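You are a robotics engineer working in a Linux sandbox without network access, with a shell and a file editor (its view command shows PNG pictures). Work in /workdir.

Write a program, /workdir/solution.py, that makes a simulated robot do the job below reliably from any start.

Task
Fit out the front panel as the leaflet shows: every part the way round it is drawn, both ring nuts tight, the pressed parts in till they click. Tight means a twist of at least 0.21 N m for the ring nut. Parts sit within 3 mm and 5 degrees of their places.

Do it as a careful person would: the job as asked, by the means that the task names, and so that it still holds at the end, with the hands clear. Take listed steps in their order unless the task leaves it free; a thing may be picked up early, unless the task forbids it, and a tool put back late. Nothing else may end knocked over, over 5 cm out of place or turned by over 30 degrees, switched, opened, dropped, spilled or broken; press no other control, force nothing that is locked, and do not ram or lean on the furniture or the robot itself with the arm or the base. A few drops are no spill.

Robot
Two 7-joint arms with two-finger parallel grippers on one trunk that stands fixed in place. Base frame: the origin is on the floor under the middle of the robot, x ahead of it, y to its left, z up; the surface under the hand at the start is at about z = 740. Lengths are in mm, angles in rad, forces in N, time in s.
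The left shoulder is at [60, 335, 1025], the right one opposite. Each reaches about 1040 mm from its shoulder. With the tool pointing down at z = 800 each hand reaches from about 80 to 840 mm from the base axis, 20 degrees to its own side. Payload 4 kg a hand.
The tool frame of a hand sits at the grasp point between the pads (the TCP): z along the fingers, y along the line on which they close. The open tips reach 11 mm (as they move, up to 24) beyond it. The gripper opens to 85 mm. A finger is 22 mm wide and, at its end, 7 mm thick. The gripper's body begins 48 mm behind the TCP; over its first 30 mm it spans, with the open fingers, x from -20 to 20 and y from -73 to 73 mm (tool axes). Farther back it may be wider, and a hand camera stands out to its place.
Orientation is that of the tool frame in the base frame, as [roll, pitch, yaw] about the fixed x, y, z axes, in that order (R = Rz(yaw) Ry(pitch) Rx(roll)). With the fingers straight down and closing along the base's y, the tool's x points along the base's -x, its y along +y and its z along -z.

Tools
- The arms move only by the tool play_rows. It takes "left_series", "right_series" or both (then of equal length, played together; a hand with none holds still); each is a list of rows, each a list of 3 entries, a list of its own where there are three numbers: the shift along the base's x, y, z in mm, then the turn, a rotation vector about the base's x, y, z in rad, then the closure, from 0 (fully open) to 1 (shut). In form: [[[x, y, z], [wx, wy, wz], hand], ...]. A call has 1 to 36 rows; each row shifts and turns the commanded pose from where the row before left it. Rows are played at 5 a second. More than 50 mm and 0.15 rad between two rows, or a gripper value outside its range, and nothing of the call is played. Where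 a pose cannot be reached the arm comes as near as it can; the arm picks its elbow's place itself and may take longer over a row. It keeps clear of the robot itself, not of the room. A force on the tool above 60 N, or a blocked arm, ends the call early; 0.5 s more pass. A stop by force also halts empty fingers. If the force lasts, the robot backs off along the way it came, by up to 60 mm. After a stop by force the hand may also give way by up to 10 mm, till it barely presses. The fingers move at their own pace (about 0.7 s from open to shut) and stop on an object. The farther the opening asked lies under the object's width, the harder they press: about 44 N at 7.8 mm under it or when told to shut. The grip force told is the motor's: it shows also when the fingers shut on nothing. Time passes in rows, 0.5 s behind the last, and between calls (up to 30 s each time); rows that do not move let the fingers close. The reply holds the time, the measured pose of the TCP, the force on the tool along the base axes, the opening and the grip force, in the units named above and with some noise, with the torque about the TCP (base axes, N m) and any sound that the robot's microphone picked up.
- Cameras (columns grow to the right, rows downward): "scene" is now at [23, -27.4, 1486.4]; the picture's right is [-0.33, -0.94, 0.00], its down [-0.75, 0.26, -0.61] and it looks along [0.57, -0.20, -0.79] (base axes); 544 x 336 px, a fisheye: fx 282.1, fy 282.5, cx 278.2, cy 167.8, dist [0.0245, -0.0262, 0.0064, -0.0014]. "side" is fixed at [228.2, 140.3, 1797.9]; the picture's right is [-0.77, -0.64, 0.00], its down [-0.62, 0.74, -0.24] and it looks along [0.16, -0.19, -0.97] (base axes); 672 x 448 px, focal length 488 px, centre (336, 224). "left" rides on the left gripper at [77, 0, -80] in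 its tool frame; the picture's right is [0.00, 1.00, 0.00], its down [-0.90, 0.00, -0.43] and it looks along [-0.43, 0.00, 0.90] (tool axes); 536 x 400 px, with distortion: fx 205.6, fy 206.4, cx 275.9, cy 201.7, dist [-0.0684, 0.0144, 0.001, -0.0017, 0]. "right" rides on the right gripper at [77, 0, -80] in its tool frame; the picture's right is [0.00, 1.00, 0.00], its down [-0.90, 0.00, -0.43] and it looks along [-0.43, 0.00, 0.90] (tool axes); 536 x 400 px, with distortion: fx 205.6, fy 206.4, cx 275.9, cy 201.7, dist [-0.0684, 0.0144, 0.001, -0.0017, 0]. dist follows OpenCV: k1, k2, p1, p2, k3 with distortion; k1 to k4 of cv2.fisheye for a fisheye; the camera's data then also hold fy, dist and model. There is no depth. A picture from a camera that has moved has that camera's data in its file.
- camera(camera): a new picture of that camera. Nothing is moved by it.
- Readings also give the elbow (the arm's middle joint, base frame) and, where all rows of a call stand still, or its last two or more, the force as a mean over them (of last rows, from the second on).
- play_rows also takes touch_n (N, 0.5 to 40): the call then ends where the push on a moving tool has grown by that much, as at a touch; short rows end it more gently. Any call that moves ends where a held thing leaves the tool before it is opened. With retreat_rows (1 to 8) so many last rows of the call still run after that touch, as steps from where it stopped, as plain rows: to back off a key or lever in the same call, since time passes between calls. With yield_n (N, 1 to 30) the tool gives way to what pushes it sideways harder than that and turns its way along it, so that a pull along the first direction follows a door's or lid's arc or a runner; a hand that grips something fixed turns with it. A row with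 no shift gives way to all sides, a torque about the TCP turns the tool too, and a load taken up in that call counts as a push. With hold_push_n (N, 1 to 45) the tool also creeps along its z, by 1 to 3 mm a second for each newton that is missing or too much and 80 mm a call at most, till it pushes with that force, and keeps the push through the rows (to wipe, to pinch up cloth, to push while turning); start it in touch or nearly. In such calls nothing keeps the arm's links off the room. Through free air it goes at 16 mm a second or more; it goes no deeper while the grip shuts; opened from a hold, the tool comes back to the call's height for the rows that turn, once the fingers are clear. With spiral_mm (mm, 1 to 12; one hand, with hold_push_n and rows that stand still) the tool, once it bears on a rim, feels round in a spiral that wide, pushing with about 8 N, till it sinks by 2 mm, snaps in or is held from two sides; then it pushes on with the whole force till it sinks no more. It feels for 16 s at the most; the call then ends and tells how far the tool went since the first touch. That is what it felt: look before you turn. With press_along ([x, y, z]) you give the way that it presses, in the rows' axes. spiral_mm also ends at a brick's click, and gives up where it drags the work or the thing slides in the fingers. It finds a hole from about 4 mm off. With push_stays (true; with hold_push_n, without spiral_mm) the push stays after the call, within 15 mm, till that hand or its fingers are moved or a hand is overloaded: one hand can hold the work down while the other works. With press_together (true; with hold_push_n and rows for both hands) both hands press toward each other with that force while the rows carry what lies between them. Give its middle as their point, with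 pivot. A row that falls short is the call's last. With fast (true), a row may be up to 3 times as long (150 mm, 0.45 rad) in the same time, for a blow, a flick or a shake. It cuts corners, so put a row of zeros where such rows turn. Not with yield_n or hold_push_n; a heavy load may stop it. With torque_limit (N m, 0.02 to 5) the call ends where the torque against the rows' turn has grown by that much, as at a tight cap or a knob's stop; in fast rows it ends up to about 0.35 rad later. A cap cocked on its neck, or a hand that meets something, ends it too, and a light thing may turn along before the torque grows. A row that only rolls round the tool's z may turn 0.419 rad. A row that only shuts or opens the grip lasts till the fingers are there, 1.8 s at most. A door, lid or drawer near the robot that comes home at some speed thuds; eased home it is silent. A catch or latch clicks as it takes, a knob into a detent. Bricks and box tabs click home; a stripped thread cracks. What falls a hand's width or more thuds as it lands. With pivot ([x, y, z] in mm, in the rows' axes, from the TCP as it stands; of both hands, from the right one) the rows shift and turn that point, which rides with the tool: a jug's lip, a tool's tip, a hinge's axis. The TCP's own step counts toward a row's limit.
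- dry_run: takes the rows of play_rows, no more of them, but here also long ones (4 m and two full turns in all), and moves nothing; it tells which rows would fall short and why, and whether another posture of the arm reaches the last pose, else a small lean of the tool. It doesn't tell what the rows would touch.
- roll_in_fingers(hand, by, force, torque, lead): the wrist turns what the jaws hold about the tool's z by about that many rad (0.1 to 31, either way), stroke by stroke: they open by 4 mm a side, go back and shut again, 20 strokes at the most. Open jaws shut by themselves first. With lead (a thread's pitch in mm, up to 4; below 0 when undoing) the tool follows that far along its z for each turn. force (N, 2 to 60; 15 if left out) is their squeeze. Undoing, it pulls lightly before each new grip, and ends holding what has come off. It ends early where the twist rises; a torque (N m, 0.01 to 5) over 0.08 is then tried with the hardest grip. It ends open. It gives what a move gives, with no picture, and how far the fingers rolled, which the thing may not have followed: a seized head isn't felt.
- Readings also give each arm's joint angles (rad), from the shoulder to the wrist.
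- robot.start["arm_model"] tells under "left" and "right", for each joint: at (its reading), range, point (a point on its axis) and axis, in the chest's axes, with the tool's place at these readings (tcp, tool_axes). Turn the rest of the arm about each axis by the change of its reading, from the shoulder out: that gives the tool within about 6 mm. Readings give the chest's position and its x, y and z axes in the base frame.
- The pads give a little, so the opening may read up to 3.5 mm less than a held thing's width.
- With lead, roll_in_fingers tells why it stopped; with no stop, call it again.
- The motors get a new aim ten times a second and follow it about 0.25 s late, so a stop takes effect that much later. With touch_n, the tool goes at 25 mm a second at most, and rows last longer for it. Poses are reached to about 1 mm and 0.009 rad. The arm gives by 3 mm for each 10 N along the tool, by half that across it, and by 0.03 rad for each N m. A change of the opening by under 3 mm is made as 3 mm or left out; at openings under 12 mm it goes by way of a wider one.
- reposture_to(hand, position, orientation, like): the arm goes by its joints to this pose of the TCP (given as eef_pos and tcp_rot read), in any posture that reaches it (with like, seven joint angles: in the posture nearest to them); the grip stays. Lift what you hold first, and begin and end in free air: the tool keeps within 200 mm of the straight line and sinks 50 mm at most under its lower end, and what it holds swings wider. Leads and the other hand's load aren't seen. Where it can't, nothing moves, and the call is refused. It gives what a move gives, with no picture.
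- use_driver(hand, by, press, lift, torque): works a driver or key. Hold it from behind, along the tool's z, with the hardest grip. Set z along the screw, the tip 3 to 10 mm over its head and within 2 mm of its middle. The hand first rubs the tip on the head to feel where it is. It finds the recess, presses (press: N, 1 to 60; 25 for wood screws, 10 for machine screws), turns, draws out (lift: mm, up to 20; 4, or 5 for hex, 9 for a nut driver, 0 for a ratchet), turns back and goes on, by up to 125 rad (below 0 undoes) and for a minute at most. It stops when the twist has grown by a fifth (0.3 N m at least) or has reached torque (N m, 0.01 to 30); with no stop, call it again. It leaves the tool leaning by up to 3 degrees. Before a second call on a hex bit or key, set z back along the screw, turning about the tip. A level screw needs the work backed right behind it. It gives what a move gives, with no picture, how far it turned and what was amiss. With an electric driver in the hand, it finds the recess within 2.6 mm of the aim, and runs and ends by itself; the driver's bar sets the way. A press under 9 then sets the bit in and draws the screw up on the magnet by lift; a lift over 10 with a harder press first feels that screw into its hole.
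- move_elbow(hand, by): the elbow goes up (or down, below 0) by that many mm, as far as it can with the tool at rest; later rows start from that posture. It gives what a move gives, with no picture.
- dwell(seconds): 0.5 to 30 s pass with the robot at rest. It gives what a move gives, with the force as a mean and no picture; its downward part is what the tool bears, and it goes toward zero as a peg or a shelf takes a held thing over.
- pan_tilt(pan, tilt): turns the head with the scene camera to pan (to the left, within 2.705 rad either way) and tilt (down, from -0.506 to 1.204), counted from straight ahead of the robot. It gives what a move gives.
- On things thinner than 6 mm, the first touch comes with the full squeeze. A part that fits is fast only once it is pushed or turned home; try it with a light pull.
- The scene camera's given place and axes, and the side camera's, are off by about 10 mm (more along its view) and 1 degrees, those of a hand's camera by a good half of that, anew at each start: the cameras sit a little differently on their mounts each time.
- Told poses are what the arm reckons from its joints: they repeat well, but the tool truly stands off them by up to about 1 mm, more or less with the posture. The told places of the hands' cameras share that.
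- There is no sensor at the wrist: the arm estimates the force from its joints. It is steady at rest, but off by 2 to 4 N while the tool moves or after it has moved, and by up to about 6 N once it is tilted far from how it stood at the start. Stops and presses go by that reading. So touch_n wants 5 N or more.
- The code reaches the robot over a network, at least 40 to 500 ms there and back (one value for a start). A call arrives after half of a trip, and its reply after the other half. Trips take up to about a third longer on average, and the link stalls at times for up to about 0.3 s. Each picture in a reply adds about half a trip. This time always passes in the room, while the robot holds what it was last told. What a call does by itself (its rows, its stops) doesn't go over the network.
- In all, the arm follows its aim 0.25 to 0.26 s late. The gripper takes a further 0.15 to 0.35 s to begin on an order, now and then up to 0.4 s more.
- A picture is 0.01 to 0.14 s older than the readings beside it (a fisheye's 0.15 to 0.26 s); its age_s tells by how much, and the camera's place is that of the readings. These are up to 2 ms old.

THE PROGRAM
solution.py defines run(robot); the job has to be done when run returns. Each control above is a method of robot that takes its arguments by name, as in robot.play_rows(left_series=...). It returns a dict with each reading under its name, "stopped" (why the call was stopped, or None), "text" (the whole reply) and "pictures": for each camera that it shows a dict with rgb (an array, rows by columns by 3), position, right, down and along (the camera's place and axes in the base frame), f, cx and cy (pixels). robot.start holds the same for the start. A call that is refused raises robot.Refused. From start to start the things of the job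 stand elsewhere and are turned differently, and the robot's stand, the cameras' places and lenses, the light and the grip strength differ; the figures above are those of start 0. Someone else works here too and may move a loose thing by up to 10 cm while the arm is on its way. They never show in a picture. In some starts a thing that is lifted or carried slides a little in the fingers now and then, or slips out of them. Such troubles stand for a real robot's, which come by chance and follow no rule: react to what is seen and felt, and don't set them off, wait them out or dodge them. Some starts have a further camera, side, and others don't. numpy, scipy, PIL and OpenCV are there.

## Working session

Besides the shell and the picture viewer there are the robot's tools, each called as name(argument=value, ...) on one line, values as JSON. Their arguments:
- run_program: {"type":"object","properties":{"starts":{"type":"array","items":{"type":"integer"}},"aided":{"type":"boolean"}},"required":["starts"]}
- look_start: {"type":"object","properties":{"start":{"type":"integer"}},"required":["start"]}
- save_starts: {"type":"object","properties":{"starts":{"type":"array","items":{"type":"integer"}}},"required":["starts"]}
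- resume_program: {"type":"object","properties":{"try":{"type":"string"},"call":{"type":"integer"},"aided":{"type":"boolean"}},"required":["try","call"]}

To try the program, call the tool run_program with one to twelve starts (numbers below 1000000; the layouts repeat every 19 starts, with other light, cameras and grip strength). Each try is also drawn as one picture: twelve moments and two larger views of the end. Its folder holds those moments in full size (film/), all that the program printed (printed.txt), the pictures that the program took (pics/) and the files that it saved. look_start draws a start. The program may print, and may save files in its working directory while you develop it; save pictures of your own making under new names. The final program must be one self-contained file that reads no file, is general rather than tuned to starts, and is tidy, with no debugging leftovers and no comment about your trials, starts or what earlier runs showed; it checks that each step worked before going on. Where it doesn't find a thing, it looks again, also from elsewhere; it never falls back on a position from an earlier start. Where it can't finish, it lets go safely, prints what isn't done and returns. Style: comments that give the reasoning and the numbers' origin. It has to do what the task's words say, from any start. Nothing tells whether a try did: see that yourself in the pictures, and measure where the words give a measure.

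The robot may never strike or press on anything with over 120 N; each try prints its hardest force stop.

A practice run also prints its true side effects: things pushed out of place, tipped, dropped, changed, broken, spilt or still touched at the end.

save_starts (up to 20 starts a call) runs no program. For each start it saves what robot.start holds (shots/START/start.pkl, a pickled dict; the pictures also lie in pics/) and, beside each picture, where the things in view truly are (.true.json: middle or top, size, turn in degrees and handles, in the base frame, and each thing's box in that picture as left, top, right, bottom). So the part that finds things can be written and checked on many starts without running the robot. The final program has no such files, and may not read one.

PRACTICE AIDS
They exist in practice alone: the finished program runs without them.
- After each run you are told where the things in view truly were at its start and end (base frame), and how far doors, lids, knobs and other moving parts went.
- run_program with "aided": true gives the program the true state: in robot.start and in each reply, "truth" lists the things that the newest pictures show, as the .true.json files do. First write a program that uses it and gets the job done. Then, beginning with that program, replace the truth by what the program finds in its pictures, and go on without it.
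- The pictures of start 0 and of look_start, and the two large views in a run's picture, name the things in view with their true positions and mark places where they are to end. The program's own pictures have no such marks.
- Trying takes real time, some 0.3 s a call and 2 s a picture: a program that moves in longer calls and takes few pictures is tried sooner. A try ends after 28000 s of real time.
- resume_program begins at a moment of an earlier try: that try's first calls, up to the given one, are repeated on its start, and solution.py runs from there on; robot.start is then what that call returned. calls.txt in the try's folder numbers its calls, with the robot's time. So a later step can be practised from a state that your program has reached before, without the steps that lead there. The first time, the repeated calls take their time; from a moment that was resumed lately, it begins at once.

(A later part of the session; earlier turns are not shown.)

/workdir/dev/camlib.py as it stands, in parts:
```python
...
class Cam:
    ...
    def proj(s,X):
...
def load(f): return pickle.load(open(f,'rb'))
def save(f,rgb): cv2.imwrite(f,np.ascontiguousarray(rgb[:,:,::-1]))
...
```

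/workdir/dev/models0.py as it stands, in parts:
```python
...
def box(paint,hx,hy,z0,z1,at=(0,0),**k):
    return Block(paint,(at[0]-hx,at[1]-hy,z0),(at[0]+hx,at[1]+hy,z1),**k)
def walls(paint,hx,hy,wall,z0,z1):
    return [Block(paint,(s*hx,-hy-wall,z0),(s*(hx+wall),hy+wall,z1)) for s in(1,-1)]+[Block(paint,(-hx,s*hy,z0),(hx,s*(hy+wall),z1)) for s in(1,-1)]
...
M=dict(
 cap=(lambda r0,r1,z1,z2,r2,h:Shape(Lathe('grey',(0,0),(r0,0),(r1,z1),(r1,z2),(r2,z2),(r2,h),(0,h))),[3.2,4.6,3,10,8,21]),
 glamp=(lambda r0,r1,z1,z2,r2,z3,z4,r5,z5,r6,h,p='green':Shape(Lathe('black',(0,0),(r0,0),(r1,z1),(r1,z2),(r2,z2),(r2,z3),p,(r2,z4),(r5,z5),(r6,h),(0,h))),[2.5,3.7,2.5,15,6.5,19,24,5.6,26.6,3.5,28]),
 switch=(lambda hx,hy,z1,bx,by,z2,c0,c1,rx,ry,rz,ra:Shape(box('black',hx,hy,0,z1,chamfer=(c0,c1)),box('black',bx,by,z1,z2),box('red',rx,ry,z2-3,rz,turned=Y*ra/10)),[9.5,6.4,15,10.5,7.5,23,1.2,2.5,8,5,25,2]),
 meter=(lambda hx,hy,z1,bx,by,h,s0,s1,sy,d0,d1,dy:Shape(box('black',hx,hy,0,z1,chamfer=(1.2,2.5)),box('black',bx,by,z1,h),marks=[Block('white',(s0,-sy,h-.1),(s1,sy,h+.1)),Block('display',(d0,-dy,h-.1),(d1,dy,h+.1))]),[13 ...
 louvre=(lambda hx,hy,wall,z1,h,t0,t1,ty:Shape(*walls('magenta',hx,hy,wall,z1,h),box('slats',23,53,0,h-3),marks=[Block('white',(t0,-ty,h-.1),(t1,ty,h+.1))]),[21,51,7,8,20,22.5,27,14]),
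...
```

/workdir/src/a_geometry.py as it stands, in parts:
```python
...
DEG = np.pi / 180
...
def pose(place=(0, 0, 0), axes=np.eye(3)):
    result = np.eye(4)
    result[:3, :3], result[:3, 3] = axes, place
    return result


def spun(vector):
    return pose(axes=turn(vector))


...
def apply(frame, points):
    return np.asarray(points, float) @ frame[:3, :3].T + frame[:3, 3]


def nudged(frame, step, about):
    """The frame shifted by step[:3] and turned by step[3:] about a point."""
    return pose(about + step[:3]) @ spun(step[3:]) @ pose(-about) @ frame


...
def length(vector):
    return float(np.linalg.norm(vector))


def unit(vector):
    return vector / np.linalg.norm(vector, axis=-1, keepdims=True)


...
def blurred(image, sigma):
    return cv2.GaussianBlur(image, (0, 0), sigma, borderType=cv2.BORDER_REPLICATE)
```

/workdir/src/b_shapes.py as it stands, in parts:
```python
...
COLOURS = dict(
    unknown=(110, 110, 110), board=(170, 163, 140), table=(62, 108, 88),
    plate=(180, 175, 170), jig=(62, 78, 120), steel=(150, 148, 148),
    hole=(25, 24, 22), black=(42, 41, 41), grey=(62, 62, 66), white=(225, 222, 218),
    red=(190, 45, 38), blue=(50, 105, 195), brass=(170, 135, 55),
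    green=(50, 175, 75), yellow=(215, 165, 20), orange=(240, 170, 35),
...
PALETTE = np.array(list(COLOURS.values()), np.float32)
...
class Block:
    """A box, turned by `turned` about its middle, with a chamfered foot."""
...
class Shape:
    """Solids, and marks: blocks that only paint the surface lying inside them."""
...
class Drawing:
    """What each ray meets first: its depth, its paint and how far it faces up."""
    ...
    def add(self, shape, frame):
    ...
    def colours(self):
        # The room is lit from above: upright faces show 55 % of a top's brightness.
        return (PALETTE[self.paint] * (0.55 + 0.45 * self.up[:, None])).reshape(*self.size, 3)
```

View /workdir/v/a.png

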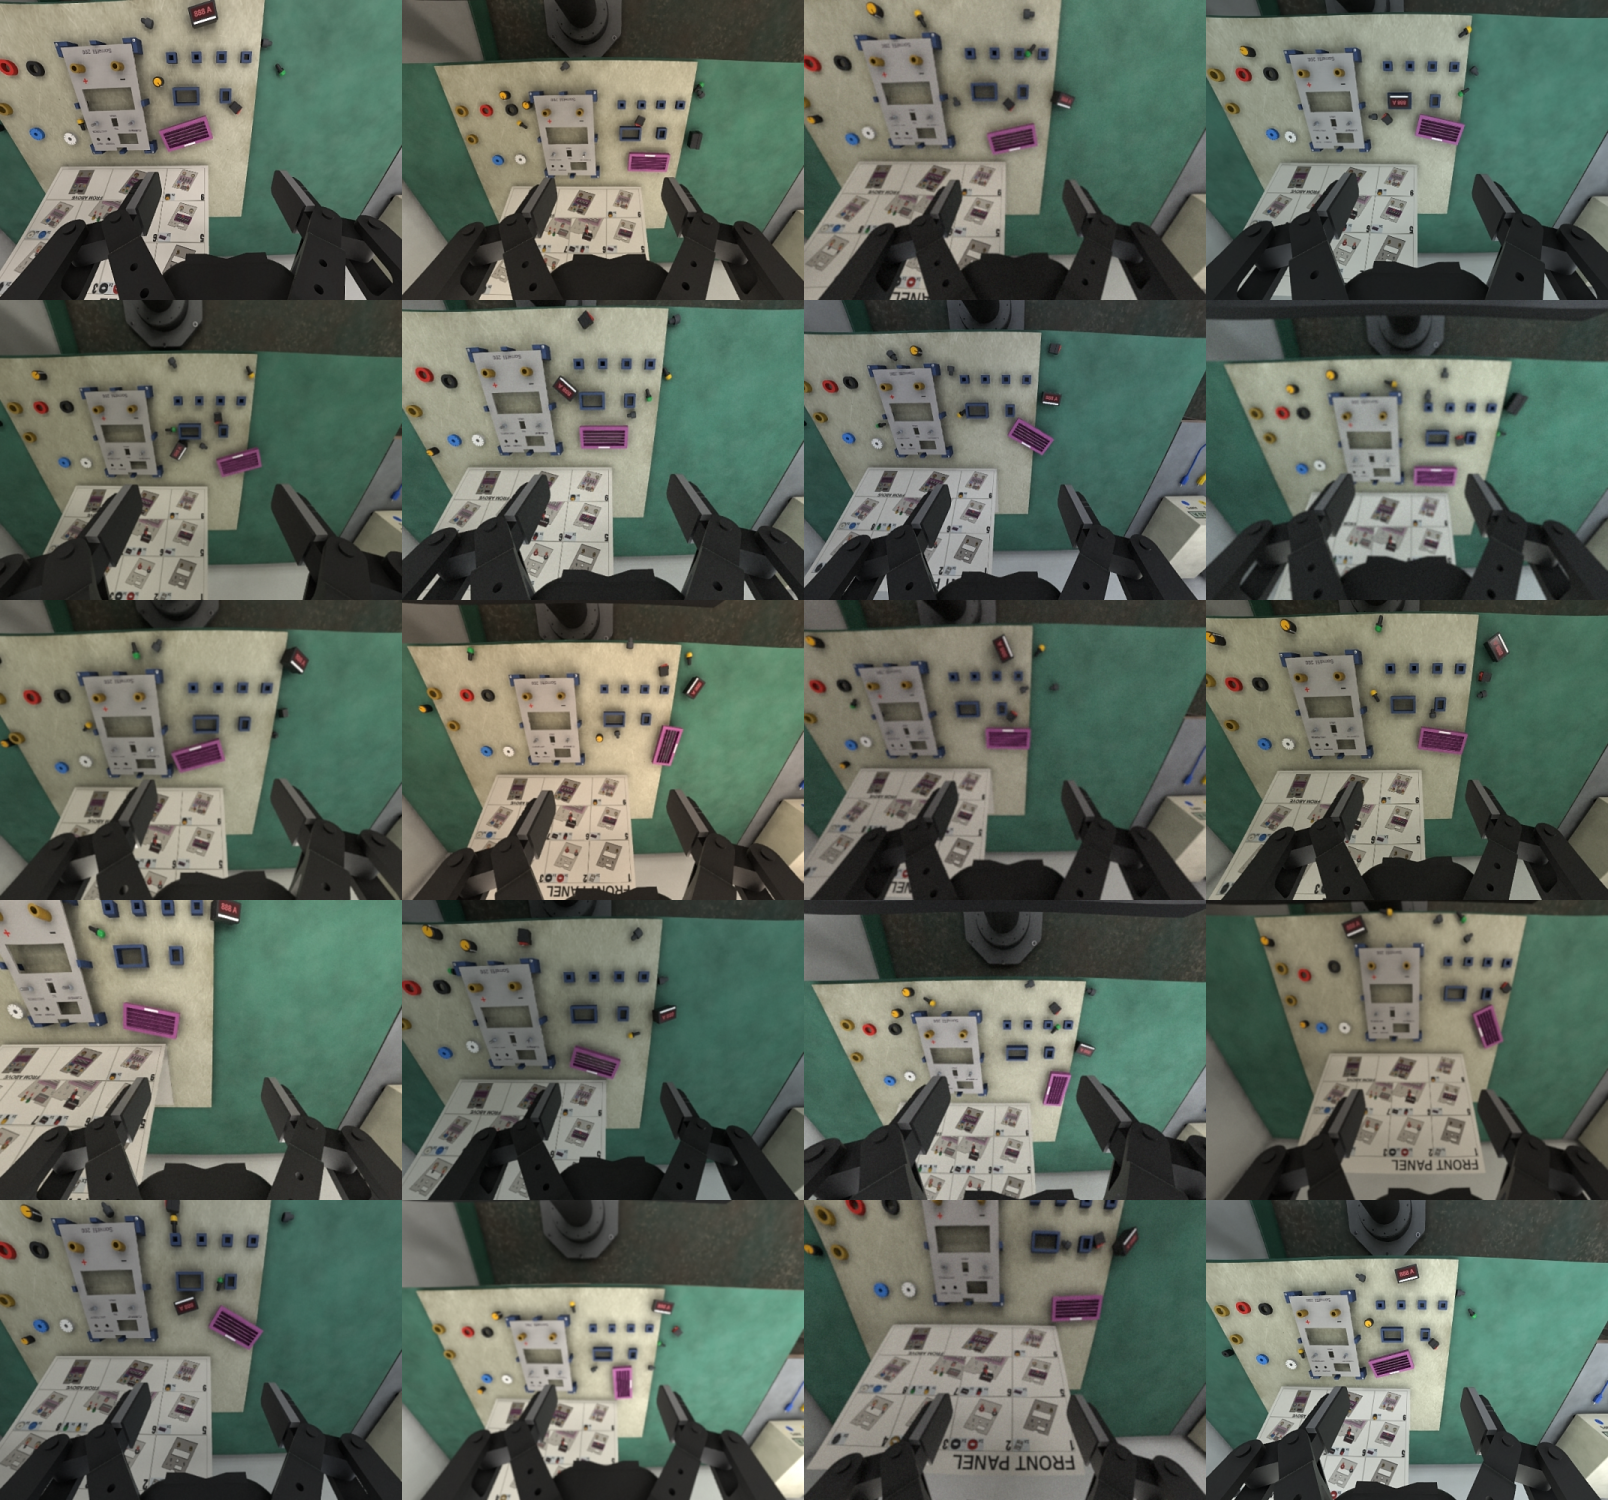

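View /workdir/v/b.png

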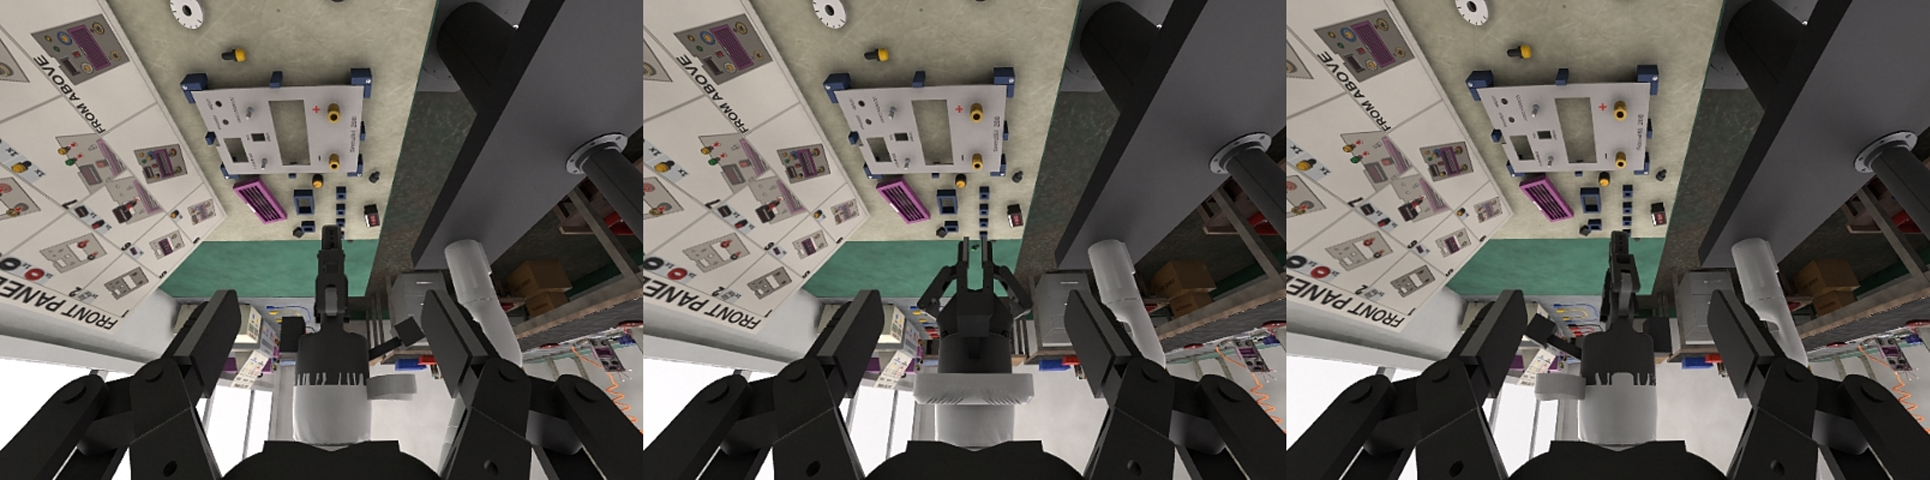

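View /workdir/v/c.png

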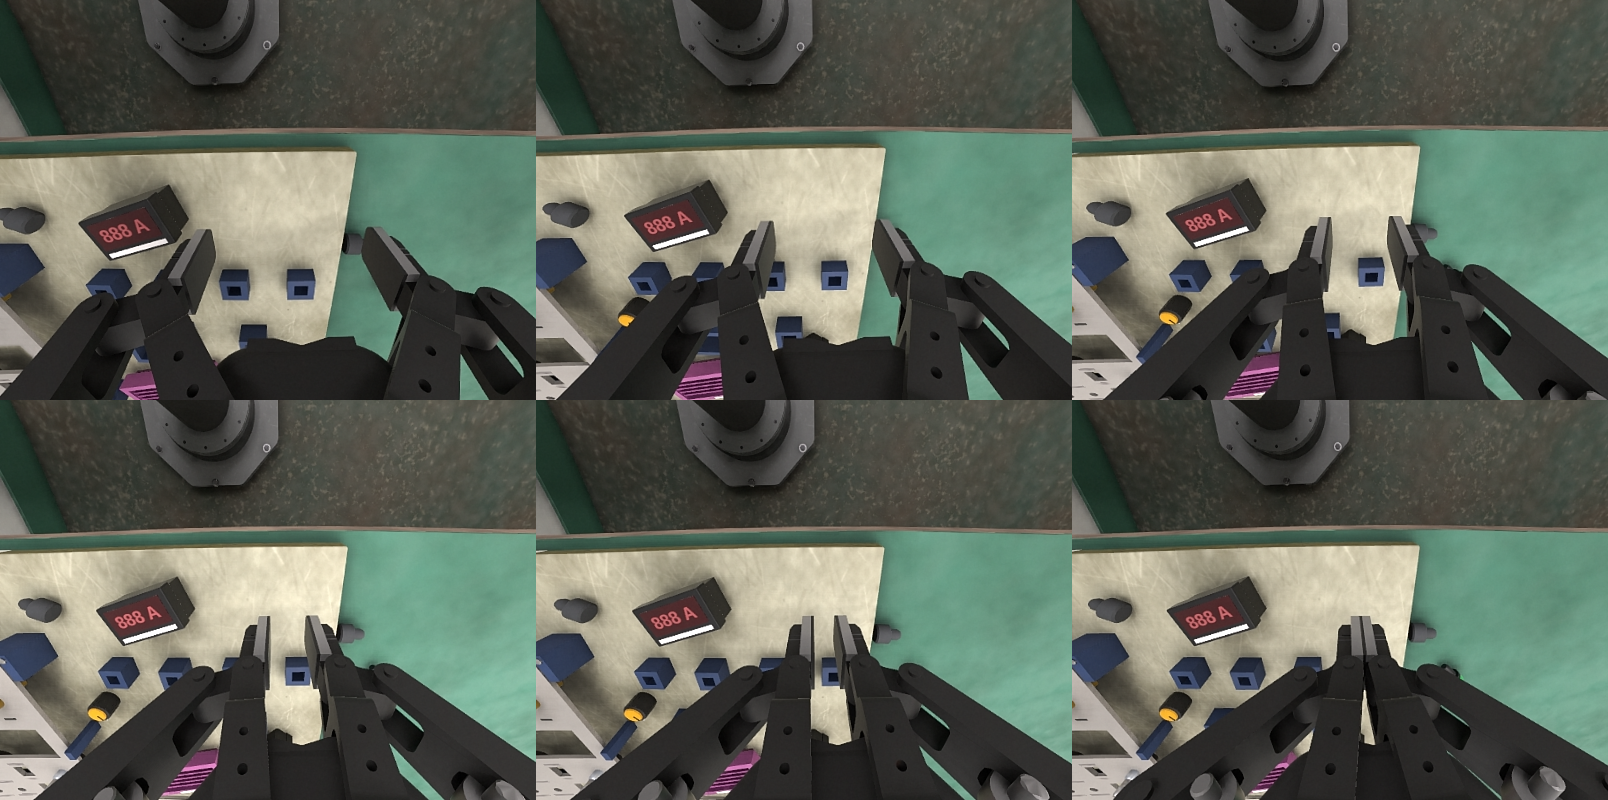

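```bash
cd /workdir; cat > dev/dims.py <<'E'
import sys,time; sys.path.insert(0,'dev')
exec(open('src/a_geometry.py').read()+open('src/b_shapes.py').read()+open('dev/models0.py').read())
from camlib import Cam,load,save,glob
np.set_printoptions(suppress=True,precision=2,linewidth=170)
corr={'left':np.array([-6.0,7.35,0.72,-0.0118,-0.0051,0.0139]),'right':np.array([-.03,.66,1.94,-.0108,-.0013,-.0004])}
P=np.array([498,-60,755.])
bench=[(Shape(Block('table',(-198,-620,-50),(500,700,-15)),Block('board',(-190,-320,-15),(370,320,0)),box('plate',110,70,25,28),*walls('jig',9.9,6.8,5,0,14)[:0]),pose()),(Shape(*walls('jig',9.9,6.8,5,0,14)),pose((-10,250,0)))]
class Pt:
    def __init__(s,f,c,half):
        d=load(f); cam=Cam(d['pic'],corr[d['hand']]); cam.t=cam.t-P
        z=c-cam.t; dist=length(z); z/=dist; x=unit(np.cross(z,[.01,0,1.])); y=np.cross(z,x)
        s.ppm=3*206/dist/max(.6,z@cam.R[:,2]); n=int(2*half*s.ppm); g=(np.arange(n)-(n-1)/2)/s.ppm
        Xs=c+g[None,:,None]*x+g[:,None,None]*y; s.x,s.y=x,y
        uv=cam.proj(Xs).astype('f4'); s.raw=cv2.remap(cam.rgb.astype('f4'),uv[...,0],uv[...,1],cv2.INTER_CUBIC); s.seen=blurred(s.raw,1.2)
        s.eye=cam.t; s.rays=unit(Xs-cam.t); s.n=n
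    def model(s,shape,T,off):
        D=Drawing(s.eye+s.x*off[0]+s.y*off[1],s.rays,bench); d0=D.depth.copy(); D.add(shape,T)
        B=[];pr=[];s.names=[]
        for p in np.unique(D.paint):
            m=(D.paint==p)
            for w,k in((D.up,1),(1-D.up,.55)):
                B.append(blurred((m*w).astype('f4').reshape(s.n,s.n),2.0).ravel()); pr.append(PALETTE[p]*k); s.names.append(list(COLOURS)[p])
        B=np.array(B).T; pr=np.array(pr)
        if not hasattr(s,'w'): s.w=np.minimum(1,blurred((D.depth<d0).astype('f4').reshape(s.n,s.n),s.ppm*1.5)*8).ravel()
        A=B*s.w[:,None]; c=pr+np.linalg.solve(A.T@B+3*np.eye(len(pr)),A.T@(s.seen.reshape(-1,3)-B@pr)); s.c=c
        s.img=(B@c).reshape(s.n,s.n,3).astype('f4')
        r=s.seen-s.img; r=r-blurred(r,s.ppm*1.5)
        return (r.reshape(-1,3)*s.w[:,None])[::2].ravel()
def rest(kind,c,yaw,tilt,h):
    return pose(np.array(c)-P)@spun(Z*yaw*DEG)@spun(X*tilt*DEG)@pose((0,0,-h/2))
r='runs/005_start0/'
J=dict(cap=('cap',(351,38,763),None,90,21,17),glamp=('glamp',(435,311,746.5),None,90,28,20),switch=('switch',(514,215,762),None,85,27,24),
 meter=('meter',(345,145,768.5),194,0,27,36),louvre=('louvre',(574,99,765),17,0,20,70),knob=('knob',(457,47,763.5),29,0,17,19),dknob=('knob',(553,-411,748.5),None,180,17,19),
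 white=('white',(583,-205,759),0,0,8,22),blue=('blue',(568,-294,759),239,0,8,22),nut=('nut',(503,-345,760),0,0,10,21),black=('black',(420,-222,759.5),0,0,9,21),
 socket=('socket',(428,-18,793),0,0,20,18),socket2=('socket',(428,-102,793),0,0,20,18),pot=('pot',(539,-18,793),0,0,20,14),pot2=('pot',(539,-102,793),0,0,20,14))
rows=[]
for name in sys.argv[1:]:
    kind,c,yaw,tilt,h,half=J[name]; fs=sorted(glob.glob(r+name+'_?.pkl'))
    if not fs:
        fs=[]
        for f in sorted(glob.glob('runs/004_start0/cal_*.pkl')):
            d=load(f); cam=Cam(d['pic'],corr['left']); uv=cam.proj(np.array(c,float)); 
            if 40<uv[0]<500 and 30<uv[1]<(300 if 215<uv[0]<350 else 195): fs.append((length(cam.t-c),f))
        fs=[f for _,f in sorted(fs)[:6]]
    Ps=[Pt(f,np.array(c)-P,half) for f in fs]; mk,g0=M[kind]; g0=np.array(g0,float); sh=mk(*g0); o=np.zeros(2)
    if yaw is None:
        best=[]
        for y in range(0,360,10):
          for tl in ([tilt,-tilt] if kind=='switch' else [tilt]):
            T=rest(kind,c,y,tl,h); best.append((sum(np.minimum(abs(p.seen-Drawing(p.eye,p.rays,bench+[(sh,T)]).colours()),80).mean() for p in Ps),y,tl))
        _,yaw,tilt=min(best)
    T0=rest(kind,c,yaw,tilt,h); mid=np.array(c)-P; nv=len(Ps); fixed=name[:3] in('soc','pot')
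    def build(v): return mk(*v[6+2*nv:]),nudged(T0,v[:6]*[1,1,1,.1,.1,.1],mid)
    def f(v):
        sh,T=build(v); rr=np.concatenate([p.model(sh,T,v[6+2*i:8+2*i]) for i,p in enumerate(Ps)])
        rr=rr/np.sqrt(1+abs(rr)/15)
        return np.r_[rr,v[6:6+2*nv]*150,(v[6+2*nv:]-g0)*15,v[:6]*([5,5,3000,3000,3000,3000] if fixed else [5,5,5,20,20,20] if kind=='switch' else [5,5,1000,1000,1000,20] if tilt%180==0 else 20)]
    v=np.r_[np.zeros(6+2*nv),g0]; t=time.time()
    for it in range(9):
        r0=f(v); idx=range(len(v)) if it>2 else range(6); Jm=[]
        for i in idx:
            e=np.zeros(len(v)); e[i]=.15; Jm.append((f(v+e)-f(v-e))/.3)
        Jm=np.array(Jm).T; v[:len(idx)]-=np.linalg.solve(Jm.T@Jm+100*np.eye(len(idx)),Jm.T@r0)*(1.5 if it<3 else 1)
    rr=f(v); sh,T=build(v)
    print(name,'yaw',yaw,'tilt',tilt,'rms',rr.std().round(2),'mid',apply(T,[0,0,h/2]),'axis',T[:3,2],'x',T[:3,0],'off',v[6:6+2*nv],'%.0fs'%(time.time()-t))
    print('   ',dict(zip(mk.__code__.co_varnames,v[6+2*nv:].round(2).tolist())))
    for p in Ps[:3]: print('    ',[(n,c.round().astype(int).tolist(),round(float(c2.sum()/c.sum()),2)) for n,c,c2 in zip(p.names[::2],p.c[::2],p.c[1::2])])
    row=[cv2.resize(im,(200,200),interpolation=cv2.INTER_AREA) for p in Ps[:4] for im in(p.seen,p.img)]; row+=[row[0]*0]*(8-len(row)); rows.append(np.hstack(row))
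save('v/dims_%s.png'%sys.argv[1],np.clip(255*(np.clip(np.vstack(rows),0,255)/255)**.7,0,255).astype('u1'))
E
export OMP_NUM_THREADS=1 OPENBLAS_NUM_THREADS=1; (timeout 560 python dev/dims.py socket socket2 pot pot2 nut black white > /tmp/o1 2>&1 &  timeout 560 python dev/dims.py cap glamp switch knob dknob meter > /tmp/o2 2>&1; wait); cat /tmp/o1 /tmp/o2
```

```text
socket yaw 0 tilt 0 rms 4.85 mid [-70.56  41.2   38.  ] axis [0. 0. 1.] x [ 1.  0. -0.] off [-0.23 -0.27  0.09 -0.34  0.18 -0.8  -0.27 -0.24 -0.31  0.5  -0.26 -0.31] 13s
    {'ri': 4.68, 'ro': 8.21, 'h': 18.9, 'rc': 7.3, 'zc': 0.12}
     [('board', [170, 163, 140], 0.55), ('plate', [190, 180, 170], 0.54), ('hole', [27, 26, 23], 0.74), ('brass', [259, 237, 128], 0.47)]
     [('plate', [169, 158, 144], 0.61), ('hole', [60, 48, 26], 1.83), ('brass', [147, 119, 67], 1.26)]
     [('board', [170, 163, 140], 0.55), ('plate', [184, 174, 166], 0.55), ('hole', [43, 29, 6], 1.19), ('brass', [226, 184, 91], 0.54)]
socket2 yaw 0 tilt 0 rms 6.11 mid [-69.94 -41.62  38.  ] axis [ 0. -0.  1.] x [ 1.  0. -0.] off [ 0.36 -0.31 -0.45 -0.21  0.11 -0.06 -0.53 -0.36  0.06  0.48 -0.85 -0.29] 15s
    {'ri': 5.32, 'ro': 7.96, 'h': 19.38, 'rc': 6.65, 'zc': 2.05}
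     [('board', [170, 163, 140], 0.55), ('plate', [161, 147, 133], 0.65), ('hole', [-167, -154, -93], -0.36), ('brass', [208, 171, 84], 0.66)]
     [('plate', [149, 132, 106], 0.75), ('hole', [91, 71, 35], 0.97), ('brass', [120, 95, 52], 1.25)]
     [('board', [170, 163, 140], 0.55), ('plate', [157, 145, 134], 0.66), ('hole', [48, 34, 12], 2.68), ('brass', [150, 124, 71], 0.86)]
pot yaw 0 tilt 0 rms 3.47 mid [39.7  42.11 38.  ] axis [0. 0. 1.] x [ 1.  0. -0.] off [-0.12 -0.36 -0.06  0.1  -0.05  0.14  0.21 -0.28  0.05 -0.28 -0.46 -0.09] 8s
    {'r0': 4.14, 'z0': 7.2, 'r1': 2.95, 'h': 20.79, 'rc': 2.23, 'zc': 3.97}
     [('plate', [154, 148, 143], 0.65), ('steel', [139, 136, 136], 0.94)]
     [('board', [170, 163, 140], 0.55), ('plate', [185, 177, 172], 0.54), ('steel', [229, 226, 228], 0.59)]
     [('plate', [170, 163, 158], 0.59), ('steel', [221, 219, 219], 0.5)]
pot2 yaw 0 tilt 0 rms 2.64 mid [ 40.07 -41.7   38.  ] axis [0. 0. 1.] x [ 1. -0. -0.] off [-0.26 -0.27 -0.02  0.13  0.08  0.04 -0.12 -0.17  0.06 -0.41 -0.11  0.07] 7s
    {'r0': 4.58, 'z0': 7.02, 'r1': 2.82, 'h': 20.42, 'rc': 2.23, 'zc': 1.61}
     [('plate', [155, 148, 143], 0.65), ('steel', [129, 127, 127], 0.9)]
     [('plate', [170, 163, 157], 0.59), ('steel', [198, 195, 195], 0.7)]
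     [('plate', [158, 151, 146], 0.64), ('steel', [161, 159, 159], 0.77)]
nut yaw 0 tilt 0 rms 3.87 mid [   5.24 -284.74    5.01] axis [0.01 0.   1.  ] x [ 1.    0.07 -0.01] off [-0.29  0.08  0.02 -0.21 -0.11 -0.12] 10s
    {'ri': 8.5, 'ro': 14.16, 'h': 9.97}
     [('board', [82, 78, 66], 1.15), ('brass', [106, 83, 37], 0.75)]
     [('board', [108, 102, 87], 0.88), ('brass', [171, 136, 64], 0.51)]
     [('board', [96, 90, 76], 0.99), ('brass', [223, 180, 87], 0.31)]
black yaw 0 tilt 0 rms 3.88 mid [ -78.05 -161.97    4.55] axis [-0. -0.  1.] x [1.   0.02 0.  ] off [-0.14  0.59  0.04 -0.14  0.14 -0.31] 10s
    {'ri': 8.52, 'ro': 14.92, 'h': 9.14}
     [('board', [100, 96, 84], 0.93), ('black', [37, 36, 36], 1.02)]
     [('board', [113, 108, 94], 0.83), ('black', [46, 45, 45], 0.57)]
     [('board', [113, 108, 95], 0.83), ('black', [60, 58, 57], 0.38)]
white yaw 0 tilt 0 rms 3.76 mid [  84.96 -144.65    4.03] axis [0. 0. 1.] x [ 1. -0. -0.] off [-0.13 -0.05 -0.23 -0.56  0.25 -0.07] 14s
    {'ri': 4.79, 'ro': 16.12, 'h': 7.76, 'w': 0.7, 'l0': 3.76, 'l1': 2.35, 'rt': 15.64}
     [('board', [95, 91, 78], 0.99), ('black', [-42, -44, -46], -0.52), ('white', [202, 195, 190], 0.53)]
     [('board', [108, 103, 89], 0.87), ('black', [-49, -51, -52], -0.45), ('white', [196, 190, 185], 0.54)]
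     [('board', [105, 100, 86], 0.9), ('black', [-32, -34, -36], -0.66), ('white', [194, 188, 183], 0.46)]
cap yaw 160 tilt 90 rms 3.2 mid [-146.89   98.6     7.85] axis [0.43 0.9  0.01] x [-0.9   0.43  0.08] off [-0.44  0.37 -0.16  0.06 -0.01  0.01 -0.17 -0.4 ] 8s
    {'r0': 3.27, 'r1': 4.51, 'z1': 2.51, 'z2': 9.91, 'r2': 7.97, 'h': 20.72}
     [('board', [138, 133, 115], 0.67), ('grey', [70, 70, 72], 0.56)]
     [('board', [138, 133, 115], 0.67), ('grey', [73, 73, 75], 0.51)]
     [('board', [129, 124, 107], 0.72), ('grey', [68, 68, 70], 0.73)]
glamp yaw 130 tilt 90 rms 2.65 mid [-63.43 370.79  -8.64] axis [0.73 0.68 0.01] x [-0.68  0.73 -0.02] off [-0.09  0.02  0.08  0.01  0.01 -0.1   0.15  0.03] 15s
    {'r0': 2.7, 'r1': 3.69, 'z1': 2.87, 'z2': 15.07, 'r2': 6.41, 'z3': 19.12, 'z4': 24.97, 'r5': 4.95, 'z5': 27.44, 'r6': 3.62, 'h': 28.25}
     [('table', [59, 87, 74], 0.64), ('black', [56, 56, 55], 0.26), ('green', [56, 168, 83], 0.73)]
     [('table', [61, 89, 76], 0.63), ('black', [60, 60, 59], 0.24), ('green', [71, 171, 94], 0.61)]
     [('table', [53, 80, 68], 0.71), ('black', [52, 52, 51], 0.4), ('green', [63, 164, 86], 0.51)]
switch yaw 140 tilt 85 rms 3.26 mid [ 16.47 274.94   7.11] axis [0.67 0.74 0.07] x [-0.74  0.67  0.  ] off [0.38 0.15 0.23 0.2  0.18 0.06 0.06 0.26] 28s
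    {'hx': 9.53, 'hy': 6.55, 'z1': 14.34, 'bx': 10.42, 'by': 7.21, 'z2': 23.0, 'c0': 1.21, 'c1': 2.59, 'rx': 8.24, 'ry': 5.0, 'rz': 25.09, 'ra': 1.96}
     [('board', [117, 110, 96], 0.81), ('jig', [43, 60, 102], 0.54), ('black', [45, 43, 44], 1.48), ('red', [171, 55, 48], 0.55)]
     [('board', [132, 126, 109], 0.71), ('jig', [64, 77, 111], 0.19), ('black', [55, 54, 54], 0.76), ('red', [166, 60, 55], 0.53)]
     [('board', [119, 113, 97], 0.79), ('jig', [59, 75, 116], -0.0), ('black', [45, 44, 44], 0.74), ('red', [157, 50, 45], 1.24)]
knob yaw 29 tilt 0 rms 4.41 mid [-41.11 107.12   8.49] axis [0. 0. 1.] x [ 0.89  0.46 -0.  ] off [ 0.01 -0.    0.18 -0.3   0.37 -0.16  0.26 -0.12] 13s
    {'r': 9.86, 'h': 17.88, 'ro': 7.95, 'rb': 3.1, 'p0': 1.43, 'p1': 8.5, 'pw': 0.76, 'sw': 1.7, 'sr': 10.74}
     [('board', [124, 119, 103], 0.75), ('black', [40, 31, 22], 2.03), ('white', [267, 264, 259], 0.46), ('orange', [254, 185, 46], 0.51)]
     [('board', [130, 124, 107], 0.72), ('black', [72, 62, 47], 0.69), ('white', [384, 382, 371], 0.34), ('orange', [253, 189, 58], 0.49)]
     [('board', [114, 109, 93], 0.82), ('black', [61, 50, 35], 0.83), ('white', [236, 233, 232], 0.14), ('orange', [231, 164, 36], 0.57)]
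dknob yaw 230 tilt 180 rms 1.54 mid [  54.73 -351.36   -6.56] axis [ 0.01  0.   -1.  ] x [-0.69 -0.73 -0.01] off [ 0.17 -0.14 -0.01 -0.09 -0.32  0.14] 9s
    {'r': 10.28, 'h': 17.0, 'ro': 8.2, 'rb': 3.2, 'p0': 1.0, 'p1': 8.5, 'pw': 0.55, 'sw': 0.9, 'sr': 10.76}
     [('table', [40, 61, 52], 0.93), ('hole', [2, 1, 2], 11.37), ('black', [34, 34, 34], 0.86), ('white', [229, 226, 224], 0.49)]
     [('table', [40, 61, 53], 0.92), ('hole', [2, 1, 2], 16.11), ('black', [37, 37, 37], 0.43), ('white', [152, 153, 150], 0.64)]
     [('board', [170, 163, 140], 0.53), ('table', [34, 52, 45], 1.08), ('hole', [0, 0, 0], -118.79), ('black', [49, 49, 48], 0.24), ('white', [244, 233, 233], 0.41)]
meter yaw 194 tilt 0 rms 4.67 mid [-152.82  205.11   13.46] axis [-0.01 -0.    1.  ] x [-0.97 -0.24 -0.01] off [ 0.2  -0.41  0.11 -0.12  0.07 -0.11 -0.08 -0.17] 61s
    {'hx': 13.1, 'hy': 22.59, 'z1': 17.68, 'bx': 14.31, 'by': 23.85, 'h': 26.95, 's0': -13.0, 's1': -9.71, 'sy': 20.22, 'd0': -8.02, 'd1': 10.53, 'dy': 20.15}
     [('board', [169, 163, 142], 0.55), ('table', [62, 108, 88], 0.55), ('black', [52, 50, 50], 1.65), ('white', [263, 263, 263], 0.46), ('display', [94, 40, 44], 0.53)]
     [('board', [149, 143, 125], 0.62), ('black', [59, 58, 57], 0.65), ('white', [261, 258, 258], 0.47), ('display', [110, 76, 76], 0.36)]
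     [('unknown', [110, 110, 110], 0.55), ('board', [139, 134, 115], 0.67), ('table', [62, 108, 88], 0.55), ('black', [43, 41, 41], 1.41), ('white', [256, 250, 249], 0.48), ('display', [84, 45, 46], 0.54)]
```

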